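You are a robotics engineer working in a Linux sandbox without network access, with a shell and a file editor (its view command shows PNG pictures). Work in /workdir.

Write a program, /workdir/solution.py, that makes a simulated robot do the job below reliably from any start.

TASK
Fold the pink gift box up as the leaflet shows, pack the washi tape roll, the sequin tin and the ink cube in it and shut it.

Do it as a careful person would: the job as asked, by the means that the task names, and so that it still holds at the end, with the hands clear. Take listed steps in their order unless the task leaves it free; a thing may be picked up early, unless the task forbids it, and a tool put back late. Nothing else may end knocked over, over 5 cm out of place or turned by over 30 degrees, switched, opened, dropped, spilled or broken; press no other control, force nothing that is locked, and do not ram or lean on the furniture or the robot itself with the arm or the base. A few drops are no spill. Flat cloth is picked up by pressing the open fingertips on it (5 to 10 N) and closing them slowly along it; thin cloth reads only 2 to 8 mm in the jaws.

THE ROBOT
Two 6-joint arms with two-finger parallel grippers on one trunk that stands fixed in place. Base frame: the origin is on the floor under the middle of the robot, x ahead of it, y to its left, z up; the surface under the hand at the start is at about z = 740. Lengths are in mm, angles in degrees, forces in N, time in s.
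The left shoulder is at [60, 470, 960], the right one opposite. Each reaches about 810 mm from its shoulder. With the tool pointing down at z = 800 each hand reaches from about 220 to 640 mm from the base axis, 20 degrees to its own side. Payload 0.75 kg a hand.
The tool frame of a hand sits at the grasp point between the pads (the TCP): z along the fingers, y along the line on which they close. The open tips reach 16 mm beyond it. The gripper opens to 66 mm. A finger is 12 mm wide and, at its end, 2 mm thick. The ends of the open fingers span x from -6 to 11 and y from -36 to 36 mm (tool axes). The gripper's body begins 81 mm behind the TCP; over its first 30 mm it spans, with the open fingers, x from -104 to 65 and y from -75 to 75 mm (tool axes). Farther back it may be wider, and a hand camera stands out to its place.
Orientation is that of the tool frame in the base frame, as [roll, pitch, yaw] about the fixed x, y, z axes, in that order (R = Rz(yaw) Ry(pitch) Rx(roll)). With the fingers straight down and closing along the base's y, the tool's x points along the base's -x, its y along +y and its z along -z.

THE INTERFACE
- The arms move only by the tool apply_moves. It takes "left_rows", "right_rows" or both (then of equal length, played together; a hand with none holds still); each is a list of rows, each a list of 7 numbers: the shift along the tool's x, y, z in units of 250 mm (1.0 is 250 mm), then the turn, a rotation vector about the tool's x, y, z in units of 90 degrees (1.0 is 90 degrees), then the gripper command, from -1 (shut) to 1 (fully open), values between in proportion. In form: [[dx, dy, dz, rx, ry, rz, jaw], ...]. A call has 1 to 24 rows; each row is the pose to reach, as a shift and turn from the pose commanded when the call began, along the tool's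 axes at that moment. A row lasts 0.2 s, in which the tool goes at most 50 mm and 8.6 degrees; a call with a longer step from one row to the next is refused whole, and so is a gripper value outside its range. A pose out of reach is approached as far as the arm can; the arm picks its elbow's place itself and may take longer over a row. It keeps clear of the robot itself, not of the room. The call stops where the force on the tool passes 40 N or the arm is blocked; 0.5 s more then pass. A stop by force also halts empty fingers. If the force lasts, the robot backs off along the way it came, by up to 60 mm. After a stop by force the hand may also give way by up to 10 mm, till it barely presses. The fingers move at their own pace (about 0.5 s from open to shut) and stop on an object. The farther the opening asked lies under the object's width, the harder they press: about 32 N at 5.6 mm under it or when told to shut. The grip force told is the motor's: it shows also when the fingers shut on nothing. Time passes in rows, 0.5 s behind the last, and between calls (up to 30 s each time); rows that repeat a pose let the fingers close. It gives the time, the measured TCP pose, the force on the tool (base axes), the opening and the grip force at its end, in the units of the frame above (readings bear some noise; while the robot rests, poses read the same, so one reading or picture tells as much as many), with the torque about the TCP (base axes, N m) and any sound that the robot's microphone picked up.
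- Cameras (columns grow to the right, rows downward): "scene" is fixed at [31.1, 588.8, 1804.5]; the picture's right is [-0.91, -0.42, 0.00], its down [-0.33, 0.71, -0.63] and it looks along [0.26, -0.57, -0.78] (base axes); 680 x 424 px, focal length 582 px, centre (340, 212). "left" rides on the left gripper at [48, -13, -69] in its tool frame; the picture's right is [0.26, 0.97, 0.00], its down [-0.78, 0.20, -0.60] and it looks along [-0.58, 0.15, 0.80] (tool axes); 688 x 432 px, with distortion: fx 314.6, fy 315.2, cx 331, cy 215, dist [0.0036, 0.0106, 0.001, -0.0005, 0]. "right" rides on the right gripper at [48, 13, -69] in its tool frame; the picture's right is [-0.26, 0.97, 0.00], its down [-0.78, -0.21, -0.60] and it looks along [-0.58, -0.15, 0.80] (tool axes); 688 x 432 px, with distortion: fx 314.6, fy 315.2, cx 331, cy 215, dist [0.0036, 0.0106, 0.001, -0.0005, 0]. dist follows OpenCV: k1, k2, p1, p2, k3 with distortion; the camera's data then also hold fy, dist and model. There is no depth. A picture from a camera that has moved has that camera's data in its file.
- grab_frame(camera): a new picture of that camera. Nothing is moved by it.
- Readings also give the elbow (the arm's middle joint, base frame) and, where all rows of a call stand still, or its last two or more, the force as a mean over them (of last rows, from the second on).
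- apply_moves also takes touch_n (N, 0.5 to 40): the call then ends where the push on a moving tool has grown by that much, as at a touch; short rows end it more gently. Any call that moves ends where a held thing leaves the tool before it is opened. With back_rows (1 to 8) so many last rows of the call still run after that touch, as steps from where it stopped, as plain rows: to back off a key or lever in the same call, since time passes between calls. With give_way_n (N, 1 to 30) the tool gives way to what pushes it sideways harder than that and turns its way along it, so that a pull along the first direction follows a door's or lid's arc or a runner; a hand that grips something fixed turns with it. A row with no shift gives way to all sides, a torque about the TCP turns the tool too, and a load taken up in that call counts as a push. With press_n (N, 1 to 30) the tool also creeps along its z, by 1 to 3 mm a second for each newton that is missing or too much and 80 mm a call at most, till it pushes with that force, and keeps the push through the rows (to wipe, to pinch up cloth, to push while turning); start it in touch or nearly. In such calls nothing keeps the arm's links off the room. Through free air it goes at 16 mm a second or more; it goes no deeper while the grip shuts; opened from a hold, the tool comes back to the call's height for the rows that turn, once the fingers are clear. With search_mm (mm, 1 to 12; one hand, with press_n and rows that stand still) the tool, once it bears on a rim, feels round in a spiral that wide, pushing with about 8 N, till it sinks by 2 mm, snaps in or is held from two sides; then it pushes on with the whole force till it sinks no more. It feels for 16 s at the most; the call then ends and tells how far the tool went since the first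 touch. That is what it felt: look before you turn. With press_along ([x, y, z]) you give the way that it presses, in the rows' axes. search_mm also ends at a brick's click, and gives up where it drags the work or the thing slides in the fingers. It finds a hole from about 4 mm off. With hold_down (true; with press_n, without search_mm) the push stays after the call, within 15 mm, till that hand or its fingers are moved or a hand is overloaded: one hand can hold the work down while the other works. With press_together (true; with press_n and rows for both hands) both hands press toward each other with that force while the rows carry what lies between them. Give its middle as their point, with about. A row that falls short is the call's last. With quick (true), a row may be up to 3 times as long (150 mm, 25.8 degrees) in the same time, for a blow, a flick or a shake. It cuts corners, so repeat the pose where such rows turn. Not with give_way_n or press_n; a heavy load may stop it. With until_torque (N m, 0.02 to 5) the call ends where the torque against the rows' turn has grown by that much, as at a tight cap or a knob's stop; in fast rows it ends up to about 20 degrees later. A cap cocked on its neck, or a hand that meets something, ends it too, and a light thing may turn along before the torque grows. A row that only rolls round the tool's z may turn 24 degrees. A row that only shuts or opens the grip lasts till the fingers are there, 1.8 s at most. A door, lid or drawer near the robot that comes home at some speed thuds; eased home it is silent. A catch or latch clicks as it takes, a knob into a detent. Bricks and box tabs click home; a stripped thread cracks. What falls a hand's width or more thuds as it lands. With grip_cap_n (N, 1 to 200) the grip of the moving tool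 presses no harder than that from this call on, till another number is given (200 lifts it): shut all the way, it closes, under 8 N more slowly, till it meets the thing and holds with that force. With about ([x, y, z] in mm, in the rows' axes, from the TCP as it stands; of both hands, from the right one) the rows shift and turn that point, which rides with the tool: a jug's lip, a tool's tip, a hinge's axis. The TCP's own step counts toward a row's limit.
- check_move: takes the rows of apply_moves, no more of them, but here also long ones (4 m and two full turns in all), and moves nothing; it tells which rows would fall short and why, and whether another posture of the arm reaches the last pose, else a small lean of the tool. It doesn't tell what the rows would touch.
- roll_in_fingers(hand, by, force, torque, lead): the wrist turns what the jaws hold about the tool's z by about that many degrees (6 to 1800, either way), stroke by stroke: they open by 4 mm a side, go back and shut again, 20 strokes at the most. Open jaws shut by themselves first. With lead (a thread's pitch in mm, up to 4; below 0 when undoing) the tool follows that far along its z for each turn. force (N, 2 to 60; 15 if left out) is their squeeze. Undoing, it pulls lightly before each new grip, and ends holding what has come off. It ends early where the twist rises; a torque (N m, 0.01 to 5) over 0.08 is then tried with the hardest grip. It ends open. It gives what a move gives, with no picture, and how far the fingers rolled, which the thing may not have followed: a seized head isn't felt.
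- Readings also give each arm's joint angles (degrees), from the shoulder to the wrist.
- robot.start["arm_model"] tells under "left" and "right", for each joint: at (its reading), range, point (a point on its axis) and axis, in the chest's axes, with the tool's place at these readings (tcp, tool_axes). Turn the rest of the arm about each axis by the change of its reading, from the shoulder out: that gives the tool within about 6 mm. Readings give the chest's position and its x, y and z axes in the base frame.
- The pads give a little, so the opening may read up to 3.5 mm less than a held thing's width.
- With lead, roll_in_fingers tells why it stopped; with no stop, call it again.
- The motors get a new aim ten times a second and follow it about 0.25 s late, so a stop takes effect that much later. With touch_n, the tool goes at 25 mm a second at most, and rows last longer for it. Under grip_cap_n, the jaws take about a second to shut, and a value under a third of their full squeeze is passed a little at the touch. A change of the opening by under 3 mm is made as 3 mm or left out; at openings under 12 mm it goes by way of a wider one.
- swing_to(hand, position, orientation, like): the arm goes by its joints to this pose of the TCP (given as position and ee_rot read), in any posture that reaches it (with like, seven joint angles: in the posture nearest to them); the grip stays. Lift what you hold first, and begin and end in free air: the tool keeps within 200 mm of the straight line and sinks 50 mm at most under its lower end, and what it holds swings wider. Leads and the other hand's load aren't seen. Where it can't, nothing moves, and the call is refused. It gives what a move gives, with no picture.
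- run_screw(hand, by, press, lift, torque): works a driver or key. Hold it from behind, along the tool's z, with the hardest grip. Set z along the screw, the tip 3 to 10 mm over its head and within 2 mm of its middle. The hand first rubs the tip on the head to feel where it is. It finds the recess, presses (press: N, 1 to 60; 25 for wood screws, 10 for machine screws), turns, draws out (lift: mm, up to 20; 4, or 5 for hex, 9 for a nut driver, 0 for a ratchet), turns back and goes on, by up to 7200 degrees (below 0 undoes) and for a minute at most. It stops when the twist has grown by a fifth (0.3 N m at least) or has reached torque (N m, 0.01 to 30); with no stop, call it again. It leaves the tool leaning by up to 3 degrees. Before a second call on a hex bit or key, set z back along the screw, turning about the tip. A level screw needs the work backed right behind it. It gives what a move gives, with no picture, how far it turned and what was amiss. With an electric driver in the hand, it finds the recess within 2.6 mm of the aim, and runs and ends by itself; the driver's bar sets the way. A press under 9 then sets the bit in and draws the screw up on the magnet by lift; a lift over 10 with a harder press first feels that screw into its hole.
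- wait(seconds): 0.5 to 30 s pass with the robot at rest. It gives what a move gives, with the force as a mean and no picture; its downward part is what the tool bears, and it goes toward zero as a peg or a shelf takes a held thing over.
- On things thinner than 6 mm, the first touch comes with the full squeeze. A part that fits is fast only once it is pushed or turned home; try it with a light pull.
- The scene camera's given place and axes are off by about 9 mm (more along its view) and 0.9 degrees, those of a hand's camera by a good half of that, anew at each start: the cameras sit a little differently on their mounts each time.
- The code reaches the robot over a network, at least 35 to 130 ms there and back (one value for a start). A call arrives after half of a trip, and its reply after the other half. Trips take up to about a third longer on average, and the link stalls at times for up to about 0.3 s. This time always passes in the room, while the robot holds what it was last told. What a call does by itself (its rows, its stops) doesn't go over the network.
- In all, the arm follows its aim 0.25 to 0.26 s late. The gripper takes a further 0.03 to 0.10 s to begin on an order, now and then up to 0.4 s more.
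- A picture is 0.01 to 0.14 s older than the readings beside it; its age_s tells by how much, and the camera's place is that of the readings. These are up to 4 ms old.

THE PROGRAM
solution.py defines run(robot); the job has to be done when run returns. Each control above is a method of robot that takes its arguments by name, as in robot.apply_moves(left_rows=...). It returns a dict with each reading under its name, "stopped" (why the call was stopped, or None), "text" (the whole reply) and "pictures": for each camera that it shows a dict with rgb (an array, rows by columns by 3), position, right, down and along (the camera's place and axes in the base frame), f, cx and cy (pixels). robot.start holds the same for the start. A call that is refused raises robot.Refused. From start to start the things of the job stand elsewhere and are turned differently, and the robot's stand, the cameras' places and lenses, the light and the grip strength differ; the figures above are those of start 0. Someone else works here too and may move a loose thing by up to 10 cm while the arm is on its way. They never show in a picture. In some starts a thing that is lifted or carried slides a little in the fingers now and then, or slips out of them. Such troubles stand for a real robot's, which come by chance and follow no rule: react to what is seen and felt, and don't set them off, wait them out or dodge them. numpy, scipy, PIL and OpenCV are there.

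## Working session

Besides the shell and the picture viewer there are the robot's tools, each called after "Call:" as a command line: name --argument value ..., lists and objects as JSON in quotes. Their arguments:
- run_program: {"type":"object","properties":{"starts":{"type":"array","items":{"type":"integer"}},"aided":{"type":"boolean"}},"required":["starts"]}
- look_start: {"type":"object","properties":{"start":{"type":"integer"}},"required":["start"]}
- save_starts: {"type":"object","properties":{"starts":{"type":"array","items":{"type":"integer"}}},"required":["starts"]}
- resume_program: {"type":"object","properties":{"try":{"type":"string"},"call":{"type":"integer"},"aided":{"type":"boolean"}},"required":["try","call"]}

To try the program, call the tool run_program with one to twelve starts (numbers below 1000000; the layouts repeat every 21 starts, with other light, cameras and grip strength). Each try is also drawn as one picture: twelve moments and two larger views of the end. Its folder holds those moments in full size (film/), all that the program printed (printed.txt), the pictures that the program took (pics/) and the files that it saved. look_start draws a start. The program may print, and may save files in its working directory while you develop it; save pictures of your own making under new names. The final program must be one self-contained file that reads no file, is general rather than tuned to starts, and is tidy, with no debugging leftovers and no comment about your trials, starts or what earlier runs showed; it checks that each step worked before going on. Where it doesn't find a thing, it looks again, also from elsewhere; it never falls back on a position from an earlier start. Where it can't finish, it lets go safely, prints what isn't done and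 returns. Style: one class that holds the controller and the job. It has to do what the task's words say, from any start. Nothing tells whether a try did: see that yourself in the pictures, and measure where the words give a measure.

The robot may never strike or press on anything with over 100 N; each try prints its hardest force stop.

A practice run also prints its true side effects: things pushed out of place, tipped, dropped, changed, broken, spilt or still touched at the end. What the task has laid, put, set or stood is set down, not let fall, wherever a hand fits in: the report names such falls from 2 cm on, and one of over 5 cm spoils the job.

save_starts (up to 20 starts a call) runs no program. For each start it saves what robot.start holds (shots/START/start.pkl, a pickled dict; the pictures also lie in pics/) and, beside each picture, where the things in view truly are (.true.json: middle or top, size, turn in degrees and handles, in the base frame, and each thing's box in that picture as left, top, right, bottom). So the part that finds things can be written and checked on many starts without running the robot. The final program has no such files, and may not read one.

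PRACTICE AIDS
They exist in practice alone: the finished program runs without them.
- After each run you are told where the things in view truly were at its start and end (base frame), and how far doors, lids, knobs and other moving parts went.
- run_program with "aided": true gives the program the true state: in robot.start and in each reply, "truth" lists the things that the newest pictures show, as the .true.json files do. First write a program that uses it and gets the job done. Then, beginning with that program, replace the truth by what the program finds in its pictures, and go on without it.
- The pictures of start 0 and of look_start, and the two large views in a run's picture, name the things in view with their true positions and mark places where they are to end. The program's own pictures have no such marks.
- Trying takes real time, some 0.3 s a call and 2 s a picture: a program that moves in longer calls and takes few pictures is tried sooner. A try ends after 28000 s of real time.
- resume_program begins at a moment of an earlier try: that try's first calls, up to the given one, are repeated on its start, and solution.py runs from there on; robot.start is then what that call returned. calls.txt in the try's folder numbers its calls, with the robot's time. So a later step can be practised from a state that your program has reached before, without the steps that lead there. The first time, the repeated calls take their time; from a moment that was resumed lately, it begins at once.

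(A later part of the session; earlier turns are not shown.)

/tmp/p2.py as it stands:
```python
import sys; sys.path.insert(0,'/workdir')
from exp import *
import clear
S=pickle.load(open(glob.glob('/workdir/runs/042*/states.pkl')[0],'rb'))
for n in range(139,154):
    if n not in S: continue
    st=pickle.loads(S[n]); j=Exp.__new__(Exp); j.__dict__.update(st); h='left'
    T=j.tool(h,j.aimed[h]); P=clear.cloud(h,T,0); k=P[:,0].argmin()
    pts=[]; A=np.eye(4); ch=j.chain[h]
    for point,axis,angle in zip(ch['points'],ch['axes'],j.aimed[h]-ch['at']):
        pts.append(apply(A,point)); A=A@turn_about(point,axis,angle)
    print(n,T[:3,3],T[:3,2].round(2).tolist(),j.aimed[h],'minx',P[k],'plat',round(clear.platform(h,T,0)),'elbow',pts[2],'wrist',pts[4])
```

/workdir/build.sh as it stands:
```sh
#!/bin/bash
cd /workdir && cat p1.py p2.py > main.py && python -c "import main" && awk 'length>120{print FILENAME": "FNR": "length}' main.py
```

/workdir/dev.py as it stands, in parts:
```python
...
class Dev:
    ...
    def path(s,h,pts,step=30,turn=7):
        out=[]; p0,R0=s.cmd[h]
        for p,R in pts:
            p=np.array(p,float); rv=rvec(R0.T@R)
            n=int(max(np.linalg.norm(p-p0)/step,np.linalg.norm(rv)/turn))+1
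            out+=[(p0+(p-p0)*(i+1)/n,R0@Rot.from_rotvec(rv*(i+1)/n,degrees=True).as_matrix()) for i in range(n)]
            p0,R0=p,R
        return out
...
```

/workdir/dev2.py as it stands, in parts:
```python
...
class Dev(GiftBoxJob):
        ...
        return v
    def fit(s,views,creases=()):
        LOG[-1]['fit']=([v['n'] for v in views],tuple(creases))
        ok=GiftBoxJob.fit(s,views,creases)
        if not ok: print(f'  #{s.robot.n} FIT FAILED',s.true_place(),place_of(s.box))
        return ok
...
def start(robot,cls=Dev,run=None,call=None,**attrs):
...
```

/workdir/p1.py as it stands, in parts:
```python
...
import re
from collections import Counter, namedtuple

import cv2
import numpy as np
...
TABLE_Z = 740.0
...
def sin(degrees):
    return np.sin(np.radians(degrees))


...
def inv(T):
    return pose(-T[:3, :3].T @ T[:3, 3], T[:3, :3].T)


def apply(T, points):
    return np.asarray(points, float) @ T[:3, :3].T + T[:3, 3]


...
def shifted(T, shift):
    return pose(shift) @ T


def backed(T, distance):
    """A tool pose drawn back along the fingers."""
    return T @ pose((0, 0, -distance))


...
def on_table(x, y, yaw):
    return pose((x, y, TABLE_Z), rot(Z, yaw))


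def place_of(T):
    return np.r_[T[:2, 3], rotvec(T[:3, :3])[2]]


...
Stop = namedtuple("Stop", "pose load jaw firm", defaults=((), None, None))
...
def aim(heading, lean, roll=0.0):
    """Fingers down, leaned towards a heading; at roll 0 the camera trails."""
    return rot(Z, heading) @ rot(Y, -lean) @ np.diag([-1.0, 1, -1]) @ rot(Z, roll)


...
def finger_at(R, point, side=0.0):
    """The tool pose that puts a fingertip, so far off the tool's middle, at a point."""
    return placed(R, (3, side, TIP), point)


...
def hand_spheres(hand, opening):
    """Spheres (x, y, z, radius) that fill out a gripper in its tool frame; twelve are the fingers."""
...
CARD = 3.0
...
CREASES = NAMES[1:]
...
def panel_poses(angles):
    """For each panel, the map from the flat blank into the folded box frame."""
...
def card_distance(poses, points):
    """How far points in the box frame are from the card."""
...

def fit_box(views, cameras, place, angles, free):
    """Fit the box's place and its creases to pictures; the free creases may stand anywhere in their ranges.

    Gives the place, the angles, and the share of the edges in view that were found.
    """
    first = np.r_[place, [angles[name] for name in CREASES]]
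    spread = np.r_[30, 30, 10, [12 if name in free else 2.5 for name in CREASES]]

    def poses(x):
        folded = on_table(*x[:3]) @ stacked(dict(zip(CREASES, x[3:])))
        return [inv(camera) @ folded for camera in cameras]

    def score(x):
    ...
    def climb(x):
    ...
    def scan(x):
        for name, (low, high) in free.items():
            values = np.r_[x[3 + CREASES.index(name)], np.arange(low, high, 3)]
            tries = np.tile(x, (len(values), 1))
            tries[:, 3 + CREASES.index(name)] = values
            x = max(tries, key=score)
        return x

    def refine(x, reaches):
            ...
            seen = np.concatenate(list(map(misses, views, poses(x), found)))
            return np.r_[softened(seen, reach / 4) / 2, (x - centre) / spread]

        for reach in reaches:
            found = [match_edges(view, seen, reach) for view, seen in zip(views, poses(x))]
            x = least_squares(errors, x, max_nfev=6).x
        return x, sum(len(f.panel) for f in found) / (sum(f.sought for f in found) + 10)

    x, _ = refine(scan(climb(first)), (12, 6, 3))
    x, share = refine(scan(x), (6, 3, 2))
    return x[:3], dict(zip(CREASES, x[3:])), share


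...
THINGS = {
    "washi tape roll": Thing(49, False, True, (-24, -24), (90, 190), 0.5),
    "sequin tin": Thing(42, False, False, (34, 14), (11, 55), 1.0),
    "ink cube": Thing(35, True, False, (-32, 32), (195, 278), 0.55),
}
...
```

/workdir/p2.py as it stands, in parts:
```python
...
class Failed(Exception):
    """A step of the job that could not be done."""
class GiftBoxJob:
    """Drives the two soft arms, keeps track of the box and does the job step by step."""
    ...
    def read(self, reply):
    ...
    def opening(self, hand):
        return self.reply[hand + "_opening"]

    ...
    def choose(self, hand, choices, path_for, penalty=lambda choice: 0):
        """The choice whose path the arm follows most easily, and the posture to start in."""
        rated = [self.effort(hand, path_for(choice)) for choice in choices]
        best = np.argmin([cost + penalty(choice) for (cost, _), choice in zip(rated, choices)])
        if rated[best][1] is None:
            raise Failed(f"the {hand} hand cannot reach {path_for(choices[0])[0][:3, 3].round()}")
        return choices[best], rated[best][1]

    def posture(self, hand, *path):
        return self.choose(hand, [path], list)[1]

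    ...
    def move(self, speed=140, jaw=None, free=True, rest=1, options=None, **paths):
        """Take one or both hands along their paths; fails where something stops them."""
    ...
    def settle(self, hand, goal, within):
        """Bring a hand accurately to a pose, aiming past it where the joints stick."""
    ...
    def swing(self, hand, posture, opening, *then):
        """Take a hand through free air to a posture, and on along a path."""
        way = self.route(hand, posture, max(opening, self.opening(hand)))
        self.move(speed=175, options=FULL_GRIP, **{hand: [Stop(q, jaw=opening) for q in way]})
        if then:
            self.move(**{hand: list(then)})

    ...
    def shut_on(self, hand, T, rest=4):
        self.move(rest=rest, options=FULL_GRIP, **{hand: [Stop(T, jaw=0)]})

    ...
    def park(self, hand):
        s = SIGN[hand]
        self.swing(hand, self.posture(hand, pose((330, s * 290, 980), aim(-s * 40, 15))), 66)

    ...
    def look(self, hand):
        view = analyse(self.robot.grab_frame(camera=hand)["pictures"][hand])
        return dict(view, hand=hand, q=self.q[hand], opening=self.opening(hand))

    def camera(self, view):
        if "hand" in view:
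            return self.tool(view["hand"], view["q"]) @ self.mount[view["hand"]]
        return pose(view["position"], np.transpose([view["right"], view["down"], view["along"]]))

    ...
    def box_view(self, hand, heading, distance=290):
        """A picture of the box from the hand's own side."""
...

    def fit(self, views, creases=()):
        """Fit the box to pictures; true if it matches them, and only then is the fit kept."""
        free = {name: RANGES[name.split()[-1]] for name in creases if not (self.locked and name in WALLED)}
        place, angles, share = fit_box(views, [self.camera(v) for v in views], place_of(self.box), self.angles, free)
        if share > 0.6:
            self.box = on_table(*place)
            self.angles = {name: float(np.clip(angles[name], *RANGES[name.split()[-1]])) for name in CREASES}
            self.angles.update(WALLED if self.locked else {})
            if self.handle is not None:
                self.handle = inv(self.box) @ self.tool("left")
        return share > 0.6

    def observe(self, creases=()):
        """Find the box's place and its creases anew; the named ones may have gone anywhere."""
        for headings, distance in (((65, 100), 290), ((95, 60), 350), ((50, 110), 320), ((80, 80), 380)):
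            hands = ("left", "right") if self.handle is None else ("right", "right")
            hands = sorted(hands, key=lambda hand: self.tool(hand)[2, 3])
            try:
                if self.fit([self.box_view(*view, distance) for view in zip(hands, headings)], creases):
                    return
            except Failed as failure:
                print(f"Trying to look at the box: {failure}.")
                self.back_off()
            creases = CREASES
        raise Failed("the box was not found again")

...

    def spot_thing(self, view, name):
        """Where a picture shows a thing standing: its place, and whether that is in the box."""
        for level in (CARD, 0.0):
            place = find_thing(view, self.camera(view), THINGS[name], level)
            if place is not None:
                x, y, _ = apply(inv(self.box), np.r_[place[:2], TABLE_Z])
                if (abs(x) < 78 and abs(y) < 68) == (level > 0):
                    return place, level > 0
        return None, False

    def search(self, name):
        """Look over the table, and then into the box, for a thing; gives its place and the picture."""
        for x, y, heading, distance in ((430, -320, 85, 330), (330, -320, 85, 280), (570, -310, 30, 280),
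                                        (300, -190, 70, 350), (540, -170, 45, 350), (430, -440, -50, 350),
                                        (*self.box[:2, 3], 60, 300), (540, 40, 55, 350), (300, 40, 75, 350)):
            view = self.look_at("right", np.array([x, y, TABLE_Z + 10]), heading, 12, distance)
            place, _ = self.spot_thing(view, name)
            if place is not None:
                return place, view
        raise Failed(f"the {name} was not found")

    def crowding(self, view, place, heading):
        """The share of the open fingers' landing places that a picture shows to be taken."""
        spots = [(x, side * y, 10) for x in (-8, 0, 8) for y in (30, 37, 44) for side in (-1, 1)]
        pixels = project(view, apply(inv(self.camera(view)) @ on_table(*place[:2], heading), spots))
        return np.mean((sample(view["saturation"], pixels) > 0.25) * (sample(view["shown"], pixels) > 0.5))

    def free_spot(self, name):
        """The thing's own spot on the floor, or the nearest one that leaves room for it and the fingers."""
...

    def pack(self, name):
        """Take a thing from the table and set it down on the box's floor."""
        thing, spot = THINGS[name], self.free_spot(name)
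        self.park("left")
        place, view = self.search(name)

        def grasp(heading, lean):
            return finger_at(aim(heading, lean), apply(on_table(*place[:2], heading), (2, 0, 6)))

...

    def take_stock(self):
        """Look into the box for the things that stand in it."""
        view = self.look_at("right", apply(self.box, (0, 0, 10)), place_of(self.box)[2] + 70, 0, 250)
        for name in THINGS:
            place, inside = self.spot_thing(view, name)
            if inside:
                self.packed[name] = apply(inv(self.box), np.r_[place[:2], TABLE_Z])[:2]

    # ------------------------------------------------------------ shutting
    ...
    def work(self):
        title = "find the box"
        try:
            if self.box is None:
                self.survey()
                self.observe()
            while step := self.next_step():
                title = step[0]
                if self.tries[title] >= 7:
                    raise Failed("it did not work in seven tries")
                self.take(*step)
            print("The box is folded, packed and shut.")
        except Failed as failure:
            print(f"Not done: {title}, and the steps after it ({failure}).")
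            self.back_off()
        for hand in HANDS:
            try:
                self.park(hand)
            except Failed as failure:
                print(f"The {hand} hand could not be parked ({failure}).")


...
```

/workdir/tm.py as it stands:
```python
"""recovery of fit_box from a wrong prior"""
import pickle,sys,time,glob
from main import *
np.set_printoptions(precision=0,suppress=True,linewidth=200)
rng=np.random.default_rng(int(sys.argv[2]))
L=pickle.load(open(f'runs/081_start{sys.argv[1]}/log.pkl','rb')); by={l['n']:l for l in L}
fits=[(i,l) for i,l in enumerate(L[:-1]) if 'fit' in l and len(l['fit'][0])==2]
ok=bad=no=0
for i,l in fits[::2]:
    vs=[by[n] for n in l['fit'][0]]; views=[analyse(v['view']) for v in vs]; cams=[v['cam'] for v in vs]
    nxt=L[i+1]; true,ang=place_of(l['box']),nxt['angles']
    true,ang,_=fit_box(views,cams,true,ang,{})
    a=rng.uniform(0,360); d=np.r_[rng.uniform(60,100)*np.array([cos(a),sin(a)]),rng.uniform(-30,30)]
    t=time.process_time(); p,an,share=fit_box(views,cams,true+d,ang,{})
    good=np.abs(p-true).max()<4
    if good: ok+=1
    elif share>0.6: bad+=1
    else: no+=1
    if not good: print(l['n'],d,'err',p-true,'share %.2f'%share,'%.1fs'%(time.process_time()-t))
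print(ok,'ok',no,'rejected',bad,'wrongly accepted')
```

```bash
cd /workdir && python - <<'E'
s=open('p1.py').read()
s=s.replace('''def fit_box(views, cameras, place, angles, free):
    """Fit the box's place and its creases to pictures; the free creases may stand anywhere in their ranges.

    Gives the place, the angles, and the share of the edges in view that were found.
    """''','''def fit_box(views, cameras, place, angles, free, lost):
    """Fit the box's place and its creases to pictures; the free creases may stand anywhere in their ranges.

    A lost box is sought all round its last place. Gives the place, the angles, and the share of the
    edges in view that were found.
    """''')
s=s.replace('''    x, _ = refine(scan(climb(first)), (12, 6, 3))
''','''    shifts = product(range(-120, 121, 30), range(-120, 121, 30), (-24, 0, 24)) if lost else [(0, 0, 0)]
    x = max((first + np.r_[shift, np.zeros(len(CREASES))] for shift in shifts), key=score)
    x, _ = refine(scan(climb(x)), (12, 6, 3))
''')
s=s.replace("from collections import Counter, namedtuple\n","from collections import Counter, namedtuple\nfrom itertools import product\n")
open('p1.py','w').write(s)

s=open('p2.py').read()
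s=s.replace('''    def fit(self, views, creases=()):''','''    def fit(self, views, creases=(), lost=False):''')
s=s.replace('''        place, angles, share = fit_box(views, [self.camera(v) for v in views], place_of(self.box), self.angles, free)
''','''        cameras = [self.camera(view) for view in views]
        place, angles, share = fit_box(views, cameras, place_of(self.box), self.angles, free, lost)
''')
s=s.replace('''                if self.fit([self.box_view(*view, distance) for view in zip(hands, headings)], creases):
                    return
''','''                views = [self.box_view(*view, distance) for view in zip(hands, headings)]
                if self.fit(views, creases) or self.fit(views, creases, lost=True):
                    return
''')
old=s[s.index("    def pack(self, name):"):s.index("    def take_stock(self):")]
new='''    def room_from_card(self, T, opening):
        """How far the right hand at a pose is from the card, its fingertips left aside."""
        spheres = np.delete(hand_spheres("right", opening), (0, 6), 0)
        middles = apply(inv(self.box) @ T, spheres[:, :3])
        return (card_distance(panel_poses(self.angles), middles) - spheres[:, 3]).min()

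    def set_down(self, name, T):
        """Carry the held thing to a pose of the tool, lower it till it stands and let it go."""
        self.swing("right", self.posture("right", shifted(T, 60 * Z), T), 0)
        self.settle("right", shifted(T, 55 * Z), 1.5)
        if not self.holds(name):
            raise Failed(f"the {name} slipped from the fingers")
        self.move(speed=50, right=[shifted(T, 4 * Z), Stop(shifted(T, -Z), -3 * Z)])
        self.carrying, wide = False, min(self.opening("right") + 11, 66)
        self.move(speed=70, right=[Stop(T, jaw=wide - 8), Stop(T, jaw=wide), T, shifted(T, 70 * Z)])

    def holds(self, name):
        return abs(self.opening("right") + 2 - THINGS[name].width) < 7

    def pack(self, name):
        """Take a thing from where it stands and set it down on its spot on the box's floor."""
        thing, spot = THINGS[name], self.free_spot(name)
        wide = min(thing.width + 20, 66)
        self.park("left")
        place, inside, view = self.search(name)
        if inside and self.tries[f"pack the {name}"] > 2:
            return self.take_stock()

        def grasp(heading, lean):
            return finger_at(aim(heading, lean), apply(on_table(*place[:2], heading), (2, 0, 6 + CARD * inside)))

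        def laid(lean):
            return self.box @ finger_at(aim(90, lean), np.r_[spot, CARD + 6] + 2 * Y)

        def path_for(way):
            T, L = grasp(*way), laid(way[1])
            return [backed(T, 55), T, shifted(T, 150 * Z), shifted(L, 120 * Z), L]

        def penalty(way):
            towards_leaflet = max(place[0] + 38 * abs(sin(way[0])) - 595, 0)
            room = min(self.room_from_card(shifted(grasp(*way), lift * Z), wide) for lift in (0, 45))
            return (12 * way[1] + 2 * abs(way[0] - natural) + 20 * towards_leaflet + 50 * max(8 - room, 0)
                    + 1500 * self.crowding(view, place, way[0]) * (not inside))

        natural = np.degrees(np.arctan2(place[1] + 470, place[0] - 60)) + 15
        turns = (place[2] - natural) % 90 - np.array([0, 90]) if thing.square else np.arange(-60, 61, 20)
        (heading, lean), posture = self.choose(
            "right", [(natural + turn, lean) for turn in turns for lean in (12, 20, 28, 36)], path_for, penalty)
        self.swing("right", posture, 66)
        near, inside = self.spot_thing(self.look("right"), name)
        if near is None or np.linalg.norm((near - place)[:2]) > 20:
            raise Failed(f"the {name} has moved")
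        heading += (near[2] - place[2] + 45) % 90 - 45 if thing.square else 0
        place = near
        T = grasp(heading, lean)
        self.move(right=[Stop(shifted(T, 26 * Z), jaw=wide)])
        self.settle("right", shifted(T, 26 * Z), 1.5)
        self.move(speed=60, right=[T])
        self.settle("right", T, 1.5)
        self.shut_on("right", T)
        if not self.holds(name):
            raise Failed(f"the {name} was missed")
        self.carrying = True
        try:
            self.move(right=[shifted(T, 45 * Z)])
            self.set_down(name, laid(lean))
        except Failed:
            if self.carrying and self.holds(name):
                self.set_down(name, T)
            raise
        self.take_stock()

'''
s=s.replace(old,new)
s=s.replace('''        """Look over the table, and then into the box, for a thing; gives its place and the picture."""''','''        """Look over the table and into the box for a thing; gives its place, whether it is inside, and the picture."""''')
s=s.replace('''            place, _ = self.spot_thing(view, name)
            if place is not None:
                return place, view
''','''            place, inside = self.spot_thing(view, name)
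            if place is not None:
                return place, inside, view
''')
s=s.replace('''                if self.tries[title] >= 7:
                    raise Failed("it did not work in seven tries")''','''                if self.tries[title] >= 9:
                    raise Failed("it did not work in nine tries")''')
open('p2.py','w').write(s)
s=open('dev2.py').read()
s=s.replace("def fit(s,views,creases=()):","def fit(s,views,creases=(),lost=False):").replace("ok=GiftBoxJob.fit(s,views,creases)","ok=GiftBoxJob.fit(s,views,creases,lost)")
open('dev2.py','w').write(s)
s=open('tm.py').read()
s=s.replace("fit_box(views,cams,true,ang,{})","fit_box(views,cams,true,ang,{},False)").replace("fit_box(views,cams,true+d,ang,{})","fit_box(views,cams,true+d,ang,{},True)")
open('tm.py','w').write(s)
E
./build.sh; (python tm.py 22 1 > v/o1.txt & python tm.py 35 2 > v/o2.txt; wait); cat v/o1.txt v/o2.txt; cat wrapper.py; sed -n 1,80p dry2.py
```

```text
19 ok 0 rejected 0 wrongly accepted
20 ok 0 rejected 0 wrongly accepted
import sys; sys.path.insert(0,'/workdir')
from dev2 import *
W=dict.fromkeys('roll_front seat_tabs raise_front shut_lid press_lid_home'.split(),'own')
W.update(dict.fromkeys('pinch_up press_side fold_ear raise_back overbend_wing pack'.split(),None))
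def run(robot):
    start(robot,watch=W,most=4,limit=1750)
"""kinematic dry run of main.py: python dry2.py start [seed] [first title]"""
import sys,pickle,json,glob,inspect as I
sys.path.insert(0,'/workdir')
import main,clear; from main import *
np.set_printoptions(precision=1,suppress=True,linewidth=200)
S=int(sys.argv[1]); seed=int(sys.argv[2]) if len(sys.argv)>2 else 0; rng=np.random.default_rng(seed)
st=pickle.load(open(f'/workdir/shots/{S}/start.pkl','rb'))
TR={t['name']:t for f in glob.glob(f'/workdir/shots/{S}/pics/*.true.json') for t in (lambda T:T if isinstance(T,list) else T['things'])(json.load(open(f)))}
def where(): return '<'.join([f'{f.function}:{f.lineno}' for f in I.stack()[2:] if f.filename.endswith('main.py') and f.function not in('move','<lambda>','take','work','<dictcomp>','plan')][:2])
class Fake:
    Refused=RuntimeError
    def __init__(s): s.start=st; s.t=0; s.n=0
    def apply_moves(s,**k):
        s.n+=1
        for h in HANDS:
            if h+'_rows' in k:
                R=np.vstack([np.zeros(7),k[h+'_rows']])
                for a,b in zip(R,R[1:]):
                    d=np.linalg.norm(a[:3]-b[:3])*250; an=np.linalg.norm(rotvec(rot(a[3:6]*90).T@rot(b[3:6]*90)))
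                    if d>50 or an>8.6: print('ROW TOO LONG',h,d,an,where())
                n=len(R)-1
        s.t+=.2*n+.5; return dict(stopped=None,text='')
    def wait(s,seconds): s.t+=seconds; return dict(stopped=None,text='')
SEEN=set()
class Dry(GiftBoxJob):
    title=''; creases=()
    def read(s,r):
        if 'pictures' in r: return GiftBoxJob.read(s,r)
        s.reply=r; s.q={h:s.aimed[h].copy() for h in HANDS}
    def opening(s,h):
        if s.jaw[h]>=6: return s.jaw[h]
        fs=[f.function for f in I.stack()[1:6]]
        if h=='left' and (s.handle is not None or 'take_front' in fs or 'seat_tabs' in fs): return 8.7
        if 'pinch_up' in fs: return 45
        if 'overbend_wing' in fs: return 35
        if h=='right' and s.title.startswith('pack') : return THINGS[s.title[9:]].width-2
        return 0
    def look(s,h): return dict(hand=h,q=s.q[h],opening=66)
    def fit(s,views,creases=()): return True
    def calibrate(s,v): return True
    def crowding(s,*a): return 0
    def spot_thing(s,v,name):
        if name not in TR: return np.array([340,-320,0.]),False
        return np.r_[TR[name]['centre'][:2],TR[name]['yaw']],False
    def take_stock(s):
        GiftBoxJob.take_stock(s); s.packed[s.title[9:]]=np.array(THINGS[s.title[9:]].spot)
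    def take(s,title,creases,action):
        s.title,s.creases=title,creases; print('--',title,place_of(s.box).round()) if '-v' in sys.argv else 0
        GiftBoxJob.take(s,title,creases,action)
        if 'roll' in title: s.clicks=2
        if 'push the' in title: s.angles[creases[0]]=92
        if seed and ('slide' in title or s.clicks<2):
            s.box=on_table(*(place_of(s.box)+rng.uniform(-1,1,3)*((9,9,3) if s.clicks<2 else (4,4,2))))
            if s.handle is not None: s.handle=inv(s.box)@s.tool('left')
    def route(s,h,goal,op):
        way=GiftBoxJob.route(s,h,goal,op); return way
    def plan(s,h,path,speed):
        steps=GiftBoxJob.plan(s,h,path,speed); o=OTHER[h]; W={}; other=clear.cloud(o,s.tool(o,s.aimed[o]),s.jaw[o])
        w=where(); free=w.startswith('swing')
        for q,_,_,jaw in steps[::2]+steps[-1:]:
            T=s.tool(h,q); P=clear.cloud(h,T,jaw)
            if T[2,3]<950 and not ('slide_to' in w or 'bring' in w or (h=='left' and s.handle is not None) or 'raise_back' in w and not free):
                for k,v in clear.clearance(h,T,jaw,s.box,s.angles,() if free else s.creases).items():
                    if v<((1.5 if free else -1) if k[0]=='finger' else 5): W[k]=min(v,W.get(k,99))
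            Q=P[P[:,1]<-245]
            if len(Q) and Q[:,2].min()<772 and not s.title.startswith('pack'): W['items','']=min(Q[:,2].min()-760,W.get(('items',''),99))
            for k,d,lim in ((('body',''),clear.platform(h,T,jaw),10),(('hand','hand'),clear.apart(other,P),20),(('leaflet',''),(0.87*(590+0.57*(P[:,2]-740)-P[:,0])).min(),5)):
                if d<lim: W[k]=min(d,W.get(k,99))
        Q=np.array([x[0] for x in steps])
        if Q[:,2].min()<30: W['elbow','']=Q[:,2].min()
        if Q[:,4].min()<3: W['pitch','']=Q[:,4].min()
        if W and (w,s.title,tuple(W)) not in SEEN: SEEN.add((w,s.title,tuple(W))); print('!',s.title,'|',w,h[0],clear.worst(W,4))
        return steps
    def back_off(s): print('FAILED in',s.title,place_of(s.box),[f'{f.name}:{f.lineno}' for f in __import__('traceback').extract_tb(sys.exc_info()[2])[1:4]]); raise SystemExit
if __name__=='__main__':
    F=Fake(); j=Dry(F)
    t=TR['pink gift box']; main.find_blank=lambda *a:(np.r_[t['centre'][:2],t['yaw']%360-180],1)
    j.work(); print('dry ok',round(F.t),'s',F.n,'calls')
```

```bash
cd /workdir && python - <<'E'
s=open('p2.py').read()
s=s.replace('''            return self.take_stock()
''','''            self.packed[name] = self.in_box(place)
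            return
''')
s=s.replace('''    def spot_thing(self, view, name):''','''    def in_box(self, place):
        return apply(inv(self.box), np.r_[place[:2], TABLE_Z])[:2]

    def spot_thing(self, view, name):''')
s=s.replace('''            if place is not None:
                x, y, _ = apply(inv(self.box), np.r_[place[:2], TABLE_Z])
                if (abs(x) < 78 and abs(y) < 68) == (level > 0):
                    return place, level > 0
''','''            if place is not None and (np.abs(self.in_box(place)) < (78, 68)).all() == (level > 0):
                return place, level > 0
''')
s=s.replace('''                self.packed[name] = apply(inv(self.box), np.r_[place[:2], TABLE_Z])[:2]''','''                self.packed[name] = self.in_box(place)''')
s=s.replace('''        """Look over the table and into the box for a thing; gives its place, whether it is inside, and the picture."""''','''        """Look over the table and into the box for a thing: its place, whether it is inside, and the picture."""''')
open('p2.py','w').write(s)
s=open('dry2.py').read()
s=s.replace("def fit(s,views,creases=()):","def fit(s,views,creases=(),lost=False):")
open('dry2.py','w').write(s)
E
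./build.sh; (python dry2.py 5 1 > v/o1.txt & python dry2.py 10 2 > v/o2.txt; wait); cut -c1-200 v/o1.txt v/o2.txt
cat > solution.py <<'E'
import sys; sys.path.insert(0,'/workdir')
from dev2 import *
class PackOnly(Dev):
    def next_step(s):
        for n in THINGS:
            if n not in s.packed: return f"pack the {n}",(),lambda: s.pack(n)
def run(robot):
    start(robot,PackOnly,most=5,limit=700)
E
```

```text
! fold the flap in | turn_leaf:1459 r [('cam/near wing', 0)]
! fold the flap in | turn_leaf:1462 r [('cam/near wing', 0)]
! pack the ink cube | pack:1580 r [('leaflet/', 5)]
! pack the ink cube | pack:1582 r [('leaflet/', -8)]
! pack the ink cube | shut_on:908<pack:1584 r [('leaflet/', -7)]
The box is folded, packed and shut.
dry ok 1098 s 419 calls
! fold the flap in | turn_leaf:1459 r [('cam/near wing', 0)]
! fold the flap in | turn_leaf:1462 r [('cam/near wing', 0)]
! pack the ink cube | pack:1580 r [('leaflet/', 5)]
! pack the ink cube | pack:1582 r [('leaflet/', -8)]
! pack the ink cube | shut_on:908<pack:1584 r [('leaflet/', -6)]
The box is folded, packed and shut.
dry ok 1071 s 408 calls
```

Call:
run_program --starts '[37,55,101,111,113,138,145,150,151,135,103,109]'

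```text
start 37: the program ran to its end; ended at 185 s after 98 calls; force stops 0; side effects: none; picture: runs/086_start37/film.png
truly, at the start (base frame, mm): pink gift box middle [406.0, 41.0, 741.0], turned -179.0 degrees; washi tape roll middle [349.0, -305.0, 750.0], turned -110.0 degrees; pink gift box inside top [406.0, 39.0, 743.0], turned -179.0 degrees; sequin tin middle [474.0, -301.0, 750.0], turned -55.0 degrees; ink cube middle [422.0, -376.0, 750.0], turned -82.0 degrees; stand post middle [574.0, -452.0, 835.0], turned -90.0 degrees; pink gift box right side middle [302.0, 39.0, 741.0], turned to 0.0 degrees (shut 90.0, open 0.0); pink gift box right back ear middle [303.0, -54.0, 741.0], turned to 0.0 degrees (shut 90.0, open 0.0); pink gift box back wall middle [407.0, -53.0, 741.0], turned to -0.0 degrees (shut 90.0, open 0.0); header sign middle [489.0, -487.0, 779.0], turned -90.0 degrees; pink gift box right front ear middle [301.0, 136.0, 741.0], turned to -0.0 degrees (shut 90.0, open 0.0); pink gift box front wall middle [405.0, 135.0, 741.0], turned to -0.0 degrees (shut 90.0, open 0.0); stand post middle [574.0, -522.0, 835.0], turned -90.0 degrees; price board middle [409.0, -487.0, 777.0], turned -90.0 degrees; pink gift box wall top middle [404.0, 161.0, 741.0], turned to -0.0 degrees (shut 90.0, open 0.0); pink gift box left side middle [510.0, 42.0, 741.0], turned to 0.0 degrees (shut 90.0, open 0.0)
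truly, at the end (base frame, mm): pink gift box middle [406.0, 41.0, 741.0], turned -179.0 degrees; washi tape roll middle [380.0, 14.0, 753.0], turned -65.0 degrees; pink gift box inside top [406.0, 39.0, 743.0], turned -179.0 degrees; sequin tin middle [439.0, 48.0, 753.0], turned -22.0 degrees; ink cube middle [373.0, 66.0, 753.0], turned 1.0 degrees; pink gift box lid flap middle [410.0, -227.0, 741.0], turned to -0.0 degrees (shut 90.0, open 0.0); pink gift box inner wall middle [404.0, 187.0, 742.0], turned to -0.0 degrees (shut 90.0, open 0.0); ball nut middle [329.0, -455.0, 752.0], turned -90.0 degrees; pink gift box right lid wing middle [315.0, -146.0, 742.0], turned to 0.0 degrees (shut 90.0, open 0.0); pink gift box wall top middle [404.0, 161.0, 742.0], turned to -0.0 degrees (shut 90.0, open 0.0); pink gift box right front ear middle [301.0, 136.0, 742.0], turned to 0.0 degrees (shut 90.0, open 0.0); price board middle [409.0, -487.0, 777.0], turned -90.0 degrees; pink gift box lid middle [409.0, -142.0, 742.0], turned to -0.0 degrees (shut 90.0, open 0.0); pink gift box front wall middle [405.0, 135.0, 742.0], turned to 0.0 degrees (shut 90.0, open 0.0); header sign middle [489.0, -487.0, 779.0], turned -90.0 degrees; ball nut middle [329.0, -519.0, 752.0], turned -90.0 degrees
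truly, parts that move: pink gift box right side turns from 90 (shut) to 0 (open) degrees: 0 at the start, 0 to 0 on the way, 0 at the end; pink gift box right back ear turns from 90 (shut) to 0 (open) degrees: 0 at the start, 0 to 0 on the way, 0 at the end; pink gift box back wall turns from 90 (shut) to 0 (open) degrees: -0 at the start, -0 to -0 on the way, 0 at the end; pink gift box right front ear turns from 90 (shut) to 0 (open) degrees: -0 at the start, -0 to -0 on the way, 0 at the end; pink gift box front wall turns from 90 (shut) to 0 (open) degrees: -0 at the start, -0 to -0 on the way, 0 at the end; pink gift box wall top turns from 90 (shut) to 0 (open) degrees: -0 at the start, -0 to -0 on the way, -0 at the end; pink gift box left side turns from 90 (shut) to 0 (open) degrees: 0 at the start, 0 to 0 on the way, 0 at the end; pink gift box lid flap turns from 90 (shut) to 0 (open) degrees: 0 at the start, 0 to 0 on the way, -0 at the end
real 258s cpu 18s ['#96 t179 pack the ink cube (from 74): [407  41   1] ', 'The box is folded, packed and shut.']

start 55: the program ran to its end; ended at 193 s after 107 calls; force stops 0; side effects: none; picture: runs/086_start55/film.png
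truly, at the start (base frame, mm): pink gift box middle [448.0, 29.0, 741.0], turned 174.0 degrees; washi tape roll middle [319.0, -336.0, 750.0], turned -54.0 degrees; pink gift box inside top [448.0, 27.0, 743.0], turned 174.0 degrees; sequin tin middle [412.0, -323.0, 750.0], turned -83.0 degrees; ink cube middle [514.0, -377.0, 750.0], turned -109.0 degrees; pink gift box right back ear middle [335.0, -54.0, 741.0], turned to 0.0 degrees (shut 90.0, open 0.0); pink gift box right side middle [344.0, 39.0, 741.0], turned to 0.0 degrees (shut 90.0, open 0.0); price board middle [409.0, -487.0, 777.0], turned -90.0 degrees; ball nut middle [329.0, -455.0, 752.0], turned -90.0 degrees; pink gift box right lid wing middle [335.0, -147.0, 741.0], turned to 0.0 degrees (shut 90.0, open 0.0); pink gift box back wall middle [438.0, -65.0, 741.0], turned to -0.0 degrees (shut 90.0, open 0.0); header sign middle [489.0, -487.0, 779.0], turned -90.0 degrees; ball nut middle [329.0, -519.0, 752.0], turned -90.0 degrees; pink gift box right front ear middle [354.0, 135.0, 741.0], turned to -0.0 degrees (shut 90.0, open 0.0); stand post middle [574.0, -452.0, 835.0], turned -90.0 degrees; pink gift box lid middle [429.0, -154.0, 741.0], turned to 0.0 degrees (shut 90.0, open 0.0)
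truly, at the end (base frame, mm): pink gift box middle [448.0, 29.0, 741.0], turned 174.0 degrees; washi tape roll middle [420.0, 3.0, 753.0], turned -12.0 degrees; pink gift box inside top [448.0, 27.0, 743.0], turned 174.0 degrees; sequin tin middle [486.0, 34.0, 753.0], turned -36.0 degrees; ink cube middle [420.0, 61.0, 753.0], turned -6.0 degrees; pink gift box lid flap middle [421.0, -238.0, 741.0], turned to -0.0 degrees (shut 90.0, open 0.0); pink gift box right lid wing middle [336.0, -147.0, 742.0], turned to 0.0 degrees (shut 90.0, open 0.0); ball nut middle [329.0, -455.0, 752.0], turned -90.0 degrees; pink gift box right front ear middle [355.0, 136.0, 742.0], turned to 0.0 degrees (shut 90.0, open 0.0); pink gift box lid middle [429.0, -154.0, 742.0], turned to -0.0 degrees (shut 90.0, open 0.0); price board middle [409.0, -487.0, 777.0], turned -90.0 degrees; pink gift box inner wall middle [463.0, 174.0, 742.0], turned to -0.0 degrees (shut 90.0, open 0.0); pink gift box wall top middle [460.0, 148.0, 742.0], turned to -0.0 degrees (shut 90.0, open 0.0); pink gift box front wall middle [458.0, 123.0, 742.0], turned to 0.0 degrees (shut 90.0, open 0.0); header sign middle [489.0, -487.0, 779.0], turned -90.0 degrees; ball nut middle [329.0, -519.0, 752.0], turned -90.0 degrees
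truly, parts that move: pink gift box right back ear turns from 90 (shut) to 0 (open) degrees: 0 at the start, 0 to 0 on the way, 0 at the end; pink gift box right side turns from 90 (shut) to 0 (open) degrees: 0 at the start, 0 to 0 on the way, 0 at the end; pink gift box right lid wing turns from 90 (shut) to 0 (open) degrees: 0 at the start, 0 to 0 on the way, 0 at the end; pink gift box back wall turns from 90 (shut) to 0 (open) degrees: -0 at the start, -0 to -0 on the way, 0 at the end; pink gift box right front ear turns from 90 (shut) to 0 (open) degrees: -0 at the start, -0 to -0 on the way, 0 at the end; pink gift box lid turns from 90 (shut) to 0 (open) degrees: 0 at the start, 0 to 0 on the way, -0 at the end; pink gift box lid flap turns from 90 (shut) to 0 (open) degrees: 0 at the start, 0 to 0 on the way, -0 at the end; pink gift box front wall turns from 90 (shut) to 0 (open) degrees: -0 at the start, -0 to -0 on the way, 0 at the end
real 264s cpu 18s ['#105 t187 pack the ink cube (from 78): [454  27  -6] ', 'The box is folded, packed and shut.']

start 101: the program ran to its end; ended at 182 s after 94 calls; force stops 0; side effects: none; picture: runs/086_start101/film.png
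truly, at the start (base frame, mm): pink gift box middle [395.0, 48.0, 741.0], turned 166.0 degrees; washi tape roll middle [338.0, -304.0, 750.0], turned -98.0 degrees; pink gift box inside top [395.0, 46.0, 743.0], turned 166.0 degrees; sequin tin middle [417.0, -310.0, 750.0], turned -56.0 degrees; ink cube middle [501.0, -283.0, 750.0], turned -69.0 degrees; price board middle [409.0, -487.0, 777.0], turned -90.0 degrees; pink gift box right back ear middle [272.0, -18.0, 741.0], turned to 0.0 degrees (shut 90.0, open 0.0); header sign middle [489.0, -487.0, 779.0], turned -90.0 degrees; stand post middle [574.0, -452.0, 835.0], turned -90.0 degrees; pink gift box right side middle [294.0, 73.0, 741.0], turned to 0.0 degrees (shut 90.0, open 0.0); pink gift box back wall middle [372.0, -44.0, 741.0], turned to -0.0 degrees (shut 90.0, open 0.0); ball nut middle [329.0, -455.0, 752.0], turned -90.0 degrees; stand post middle [574.0, -522.0, 835.0], turned -90.0 degrees; pink gift box right lid wing middle [259.0, -110.0, 741.0], turned to 0.0 degrees (shut 90.0, open 0.0); ball nut middle [329.0, -519.0, 752.0], turned -90.0 degrees; pink gift box lid middle [351.0, -130.0, 741.0], turned to 0.0 degrees (shut 90.0, open 0.0)
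truly, at the end (base frame, mm): pink gift box middle [395.0, 48.0, 741.0], turned 166.0 degrees; washi tape roll middle [364.0, 32.0, 753.0], turned -67.0 degrees; pink gift box inside top [395.0, 46.0, 743.0], turned 166.0 degrees; sequin tin middle [431.0, 55.0, 753.0], turned -18.0 degrees; ink cube middle [374.0, 89.0, 753.0], turned -14.0 degrees; pink gift box lid flap middle [330.0, -212.0, 741.0], turned to 0.0 degrees (shut 90.0, open 0.0); pink gift box right front ear middle [318.0, 167.0, 742.0], turned to 0.0 degrees (shut 90.0, open 0.0); pink gift box inner wall middle [431.0, 189.0, 742.0], turned to -0.0 degrees (shut 90.0, open 0.0); ball nut middle [329.0, -455.0, 752.0], turned -90.0 degrees; pink gift box lid middle [351.0, -130.0, 742.0], turned to -0.0 degrees (shut 90.0, open 0.0); pink gift box wall top middle [425.0, 164.0, 742.0], turned to -0.0 degrees (shut 90.0, open 0.0); pink gift box left lid wing middle [441.0, -156.0, 742.0], turned to 0.0 degrees (shut 90.0, open 0.0); pink gift box front wall middle [418.0, 139.0, 742.0], turned to 0.1 degrees (shut 90.0, open 0.0); price board middle [409.0, -487.0, 777.0], turned -90.0 degrees; pink gift box right lid wing middle [259.0, -110.0, 742.0], turned to 0.0 degrees (shut 90.0, open 0.0); header sign middle [489.0, -487.0, 779.0], turned -90.0 degrees
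truly, parts that move: pink gift box right back ear turns from 90 (shut) to 0 (open) degrees: 0 at the start, 0 to 0 on the way, 0 at the end; pink gift box right side turns from 90 (shut) to 0 (open) degrees: 0 at the start, 0 to 0 on the way, 0 at the end; pink gift box back wall turns from 90 (shut) to 0 (open) degrees: -0 at the start, -0 to -0 on the way, 0 at the end; pink gift box right lid wing turns from 90 (shut) to 0 (open) degrees: 0 at the start, 0 to 0 on the way, 0 at the end; pink gift box lid turns from 90 (shut) to 0 (open) degrees: 0 at the start, 0 to 0 on the way, -0 at the end; pink gift box lid flap turns from 90 (shut) to 0 (open) degrees: 0 at the start, 0 to 0 on the way, 0 at the end; pink gift box left lid wing turns from 90 (shut) to 0 (open) degrees: 0 at the start, 0 to 0 on the way, 0 at the end; pink gift box right front ear turns from 90 (shut) to 0 (open) degrees: -0 at the start, -0 to -0 on the way, 0 at the end
real 263s cpu 18s ['#92 t176 pack the ink cube (from 73): [397  49 -14] ', 'The box is folded, packed and shut.']

start 111: the program ran to its end; ended at 182 s after 100 calls; force stops 0; side effects: none; picture: runs/086_start111/film.png
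truly, at the start (base frame, mm): pink gift box middle [429.0, 17.0, 741.0], turned 173.0 degrees; washi tape roll middle [342.0, -314.0, 750.0], turned -99.0 degrees; pink gift box inside top [429.0, 15.0, 743.0], turned 173.0 degrees; sequin tin middle [467.0, -339.0, 750.0], turned -68.0 degrees; ink cube middle [536.0, -327.0, 750.0], turned -99.0 degrees; pink gift box right side middle [326.0, 30.0, 741.0], turned to 0.0 degrees (shut 90.0, open 0.0); pink gift box right front ear middle [338.0, 126.0, 741.0], turned to -0.0 degrees (shut 90.0, open 0.0); pink gift box right back ear middle [314.0, -62.0, 741.0], turned to 0.0 degrees (shut 90.0, open 0.0); pink gift box front wall middle [441.0, 111.0, 741.0], turned to -0.0 degrees (shut 90.0, open 0.0); pink gift box back wall middle [417.0, -76.0, 741.0], turned to -0.0 degrees (shut 90.0, open 0.0); pink gift box wall top middle [444.0, 136.0, 741.0], turned to -0.0 degrees (shut 90.0, open 0.0); pink gift box inner wall middle [448.0, 161.0, 741.0], turned to 0.0 degrees (shut 90.0, open 0.0); price board middle [409.0, -487.0, 777.0], turned -90.0 degrees; pink gift box left side middle [532.0, 4.0, 741.0], turned to 0.0 degrees (shut 90.0, open 0.0); header sign middle [489.0, -487.0, 779.0], turned -90.0 degrees; ball nut middle [329.0, -455.0, 752.0], turned -90.0 degrees
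truly, at the end (base frame, mm): pink gift box middle [429.0, 17.0, 741.0], turned 173.0 degrees; washi tape roll middle [401.0, -5.0, 753.0], turned -64.0 degrees; pink gift box inside top [429.0, 15.0, 743.0], turned 173.0 degrees; sequin tin middle [463.0, 23.0, 753.0], turned -19.0 degrees; ink cube middle [400.0, 48.0, 753.0], turned -8.0 degrees; pink gift box lid flap middle [394.0, -248.0, 741.0], turned to -0.0 degrees (shut 90.0, open 0.0); pink gift box right lid wing middle [312.0, -155.0, 742.0], turned to 0.0 degrees (shut 90.0, open 0.0); pink gift box lid middle [405.0, -165.0, 742.0], turned to -0.0 degrees (shut 90.0, open 0.0); ball nut middle [329.0, -455.0, 752.0], turned -90.0 degrees; pink gift box right front ear middle [338.0, 126.0, 742.0], turned to 0.0 degrees (shut 90.0, open 0.0); price board middle [409.0, -487.0, 777.0], turned -90.0 degrees; pink gift box inner wall middle [448.0, 161.0, 742.0], turned to -0.0 degrees (shut 90.0, open 0.0); pink gift box left lid wing middle [498.0, -180.0, 742.0], turned to -0.0 degrees (shut 90.0, open 0.0); pink gift box wall top middle [444.0, 136.0, 742.0], turned to -0.0 degrees (shut 90.0, open 0.0); header sign middle [489.0, -487.0, 779.0], turned -90.0 degrees; pink gift box front wall middle [441.0, 111.0, 742.0], turned to 0.1 degrees (shut 90.0, open 0.0)
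truly, parts that move: pink gift box right side turns from 90 (shut) to 0 (open) degrees: 0 at the start, 0 to 0 on the way, 0 at the end; pink gift box right front ear turns from 90 (shut) to 0 (open) degrees: -0 at the start, -0 to -0 on the way, 0 at the end; pink gift box right back ear turns from 90 (shut) to 0 (open) degrees: 0 at the start, 0 to 0 on the way, 0 at the end; pink gift box front wall turns from 90 (shut) to 0 (open) degrees: -0 at the start, -0 to 0.1 on the way, 0.1 at the end; pink gift box back wall turns from 90 (shut) to 0 (open) degrees: -0 at the start, -0 to -0 on the way, 0 at the end; pink gift box wall top turns from 90 (shut) to 0 (open) degrees: -0 at the start, -0 to -0 on the way, -0 at the end; pink gift box inner wall turns from 90 (shut) to 0 (open) degrees: 0 at the start, 0 to 0 on the way, -0 at the end; pink gift box left side turns from 90 (shut) to 0 (open) degrees: 0 at the start, 0 to 0.1 on the way, 0.1 at the end
real 247s cpu 18s ['#98 t176 pack the ink cube (from 74): [425  14  -8] ', 'The box is folded, packed and shut.']

start 113: the program ran to its end; ended at 166 s after 92 calls; force stops 0; side effects: none; picture: runs/086_start113/film.png
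truly, at the start (base frame, mm): pink gift box middle [443.0, 19.0, 741.0], turned -167.0 degrees; washi tape roll middle [314.0, -280.0, 750.0], turned -108.0 degrees; pink gift box inside top [443.0, 18.0, 743.0], turned -167.0 degrees; sequin tin middle [443.0, -335.0, 750.0], turned -52.0 degrees; ink cube middle [506.0, -331.0, 750.0], turned -88.0 degrees; pink gift box right side middle [341.0, -4.0, 741.0], turned to 0.0 degrees (shut 90.0, open 0.0); pink gift box right back ear middle [363.0, -96.0, 741.0], turned to 0.0 degrees (shut 90.0, open 0.0); pink gift box right front ear middle [319.0, 90.0, 741.0], turned to -0.0 degrees (shut 90.0, open 0.0); pink gift box back wall middle [464.0, -73.0, 741.0], turned to -0.0 degrees (shut 90.0, open 0.0); pink gift box front wall middle [421.0, 111.0, 741.0], turned to -0.0 degrees (shut 90.0, open 0.0); pink gift box right lid wing middle [393.0, -183.0, 741.0], turned to 0.0 degrees (shut 90.0, open 0.0); pink gift box wall top middle [415.0, 136.0, 741.0], turned to -0.0 degrees (shut 90.0, open 0.0); pink gift box inner wall middle [410.0, 161.0, 741.0], turned to 0.0 degrees (shut 90.0, open 0.0); price board middle [409.0, -487.0, 777.0], turned -90.0 degrees; ball nut middle [329.0, -455.0, 752.0], turned -90.0 degrees; pink gift box lid middle [484.0, -159.0, 741.0], turned to 0.0 degrees (shut 90.0, open 0.0)
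truly, at the end (base frame, mm): pink gift box middle [443.0, 19.0, 741.0], turned -167.0 degrees; washi tape roll middle [425.0, -12.0, 753.0], turned -57.0 degrees; pink gift box inside top [443.0, 18.0, 743.0], turned -167.0 degrees; sequin tin middle [443.0, -335.0, 750.0], turned -52.0 degrees; ink cube middle [506.0, -331.0, 750.0], turned -88.0 degrees; pink gift box inner wall middle [410.0, 161.0, 742.0], turned to -0.0 degrees (shut 90.0, open 0.0); pink gift box wall top middle [415.0, 136.0, 742.0], turned to -0.0 degrees (shut 90.0, open 0.0); pink gift box front wall middle [421.0, 111.0, 742.0], turned to 0.0 degrees (shut 90.0, open 0.0); pink gift box right back ear middle [363.0, -95.0, 742.0], turned to 0.0 degrees (shut 90.0, open 0.0); pink gift box back wall middle [464.0, -72.0, 742.0], turned to 0.0 degrees (shut 90.0, open 0.0); pink gift box right lid wing middle [393.0, -183.0, 742.0], turned to 0.0 degrees (shut 90.0, open 0.0); pink gift box lid middle [484.0, -159.0, 742.0], turned to -0.0 degrees (shut 90.0, open 0.0); pink gift box left front ear middle [522.0, 137.0, 742.0], turned to 0.0 degrees (shut 90.0, open 0.0); pink gift box right front ear middle [319.0, 90.0, 742.0], turned to 0.0 degrees (shut 90.0, open 0.0); pink gift box right side middle [341.0, -4.0, 742.0], turned to 0.0 degrees (shut 90.0, open 0.0); pink gift box lid flap middle [503.0, -241.0, 741.0], turned to 0.0 degrees (shut 90.0, open 0.0)
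truly, parts that move: pink gift box right side turns from 90 (shut) to 0 (open) degrees: 0 at the start, 0 to 0 on the way, 0 at the end; pink gift box right back ear turns from 90 (shut) to 0 (open) degrees: 0 at the start, 0 to 0 on the way, 0 at the end; pink gift box right front ear turns from 90 (shut) to 0 (open) degrees: -0 at the start, -0 to -0 on the way, 0 at the end; pink gift box back wall turns from 90 (shut) to 0 (open) degrees: -0 at the start, -0 to -0 on the way, 0 at the end; pink gift box front wall turns from 90 (shut) to 0 (open) degrees: -0 at the start, -0 to -0 on the way, 0 at the end; pink gift box right lid wing turns from 90 (shut) to 0 (open) degrees: 0 at the start, 0 to 0 on the way, 0 at the end; pink gift box wall top turns from 90 (shut) to 0 (open) degrees: -0 at the start, -0 to -0 on the way, -0 at the end; pink gift box inner wall turns from 90 (shut) to 0 (open) degrees: 0 at the start, 0 to 0 on the way, -0 at the end
real 246s cpu 24s ['Trying to pack the sequin tin: the right hand cannot reach [ 432. -328.  816.].', '#92 t166 pack the sequin tin (from 85): [438  21  13] ']

start 138: the program ran to its end; ended at 192 s after 106 calls; force stops 0; side effects: none; picture: runs/086_start138/film.png
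truly, at the start (base frame, mm): pink gift box middle [430.0, 27.0, 741.0], turned -179.0 degrees; washi tape roll middle [292.0, -289.0, 750.0], turned -80.0 degrees; pink gift box inside top [430.0, 25.0, 743.0], turned -179.0 degrees; sequin tin middle [466.0, -363.0, 750.0], turned -86.0 degrees; ink cube middle [534.0, -363.0, 750.0], turned -116.0 degrees; stand post middle [574.0, -452.0, 835.0], turned -90.0 degrees; header sign middle [489.0, -487.0, 779.0], turned -90.0 degrees; stand post middle [574.0, -522.0, 835.0], turned -90.0 degrees; price board middle [409.0, -487.0, 777.0], turned -90.0 degrees; parts holder middle [492.0, -487.0, 752.0], turned -90.0 degrees; pink gift box lid flap middle [435.0, -241.0, 741.0], turned to 0.0 degrees (shut 90.0, open 0.0); pink gift box right side middle [326.0, 25.0, 741.0], turned to 0.0 degrees (shut 90.0, open 0.0); pink gift box right back ear middle [328.0, -68.0, 741.0], turned to 0.0 degrees (shut 90.0, open 0.0); pink gift box right front ear middle [324.0, 122.0, 741.0], turned to -0.0 degrees (shut 90.0, open 0.0); pink gift box lid middle [433.0, -156.0, 741.0], turned to 0.0 degrees (shut 90.0, open 0.0); pink gift box left lid wing middle [527.0, -157.0, 741.0], turned to 0.0 degrees (shut 90.0, open 0.0)
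truly, at the end (base frame, mm): pink gift box middle [430.0, 27.0, 741.0], turned -179.0 degrees; washi tape roll middle [405.0, 4.0, 753.0], turned -42.0 degrees; pink gift box inside top [430.0, 25.0, 743.0], turned -179.0 degrees; sequin tin middle [463.0, 37.0, 753.0], turned 16.0 degrees; ink cube middle [397.0, 56.0, 753.0], turned 1.0 degrees; pink gift box lid flap middle [434.0, -241.0, 741.0], turned to 0.0 degrees (shut 90.0, open 0.0); pink gift box right lid wing middle [339.0, -161.0, 741.0], turned to 0.0 degrees (shut 90.0, open 0.0); ball nut middle [329.0, -455.0, 752.0], turned -90.0 degrees; pink gift box inner wall middle [427.0, 173.0, 742.0], turned to -0.0 degrees (shut 90.0, open 0.0); pink gift box right front ear middle [324.0, 122.0, 742.0], turned to 0.0 degrees (shut 90.0, open 0.0); pink gift box wall top middle [428.0, 147.0, 742.0], turned to -0.0 degrees (shut 90.0, open 0.0); pink gift box lid middle [433.0, -156.0, 741.0], turned to -0.0 degrees (shut 90.0, open 0.0); price board middle [409.0, -487.0, 777.0], turned -90.0 degrees; pink gift box front wall middle [428.0, 121.0, 742.0], turned to 0.0 degrees (shut 90.0, open 0.0); header sign middle [489.0, -487.0, 779.0], turned -90.0 degrees; ball nut middle [329.0, -519.0, 752.0], turned -90.0 degrees
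truly, parts that move: pink gift box lid flap turns from 90 (shut) to 0 (open) degrees: 0 at the start, 0 to 0 on the way, 0 at the end; pink gift box right side turns from 90 (shut) to 0 (open) degrees: 0 at the start, 0 to 0 on the way, 0 at the end; pink gift box right back ear turns from 90 (shut) to 0 (open) degrees: 0 at the start, 0 to 0 on the way, 0 at the end; pink gift box right front ear turns from 90 (shut) to 0 (open) degrees: -0 at the start, -0 to -0 on the way, 0 at the end; pink gift box lid turns from 90 (shut) to 0 (open) degrees: 0 at the start, 0 to 0 on the way, -0 at the end; pink gift box left lid wing turns from 90 (shut) to 0 (open) degrees: 0 at the start, 0 to 0 on the way, 0 at the end; pink gift box right lid wing turns from 90 (shut) to 0 (open) degrees: 0 at the start, 0 to 0 on the way, 0 at the end; pink gift box back wall turns from 90 (shut) to 0 (open) degrees: -0 at the start, -0 to -0 on the way, 0 at the end
real 264s cpu 19s ['#104 t187 pack the ink cube (from 76): [433  28   1] ', 'The box is folded, packed and shut.']

start 145: the program ran to its end; ended at 172 s after 88 calls; force stops 0; side effects: none; picture: runs/086_start145/film.png
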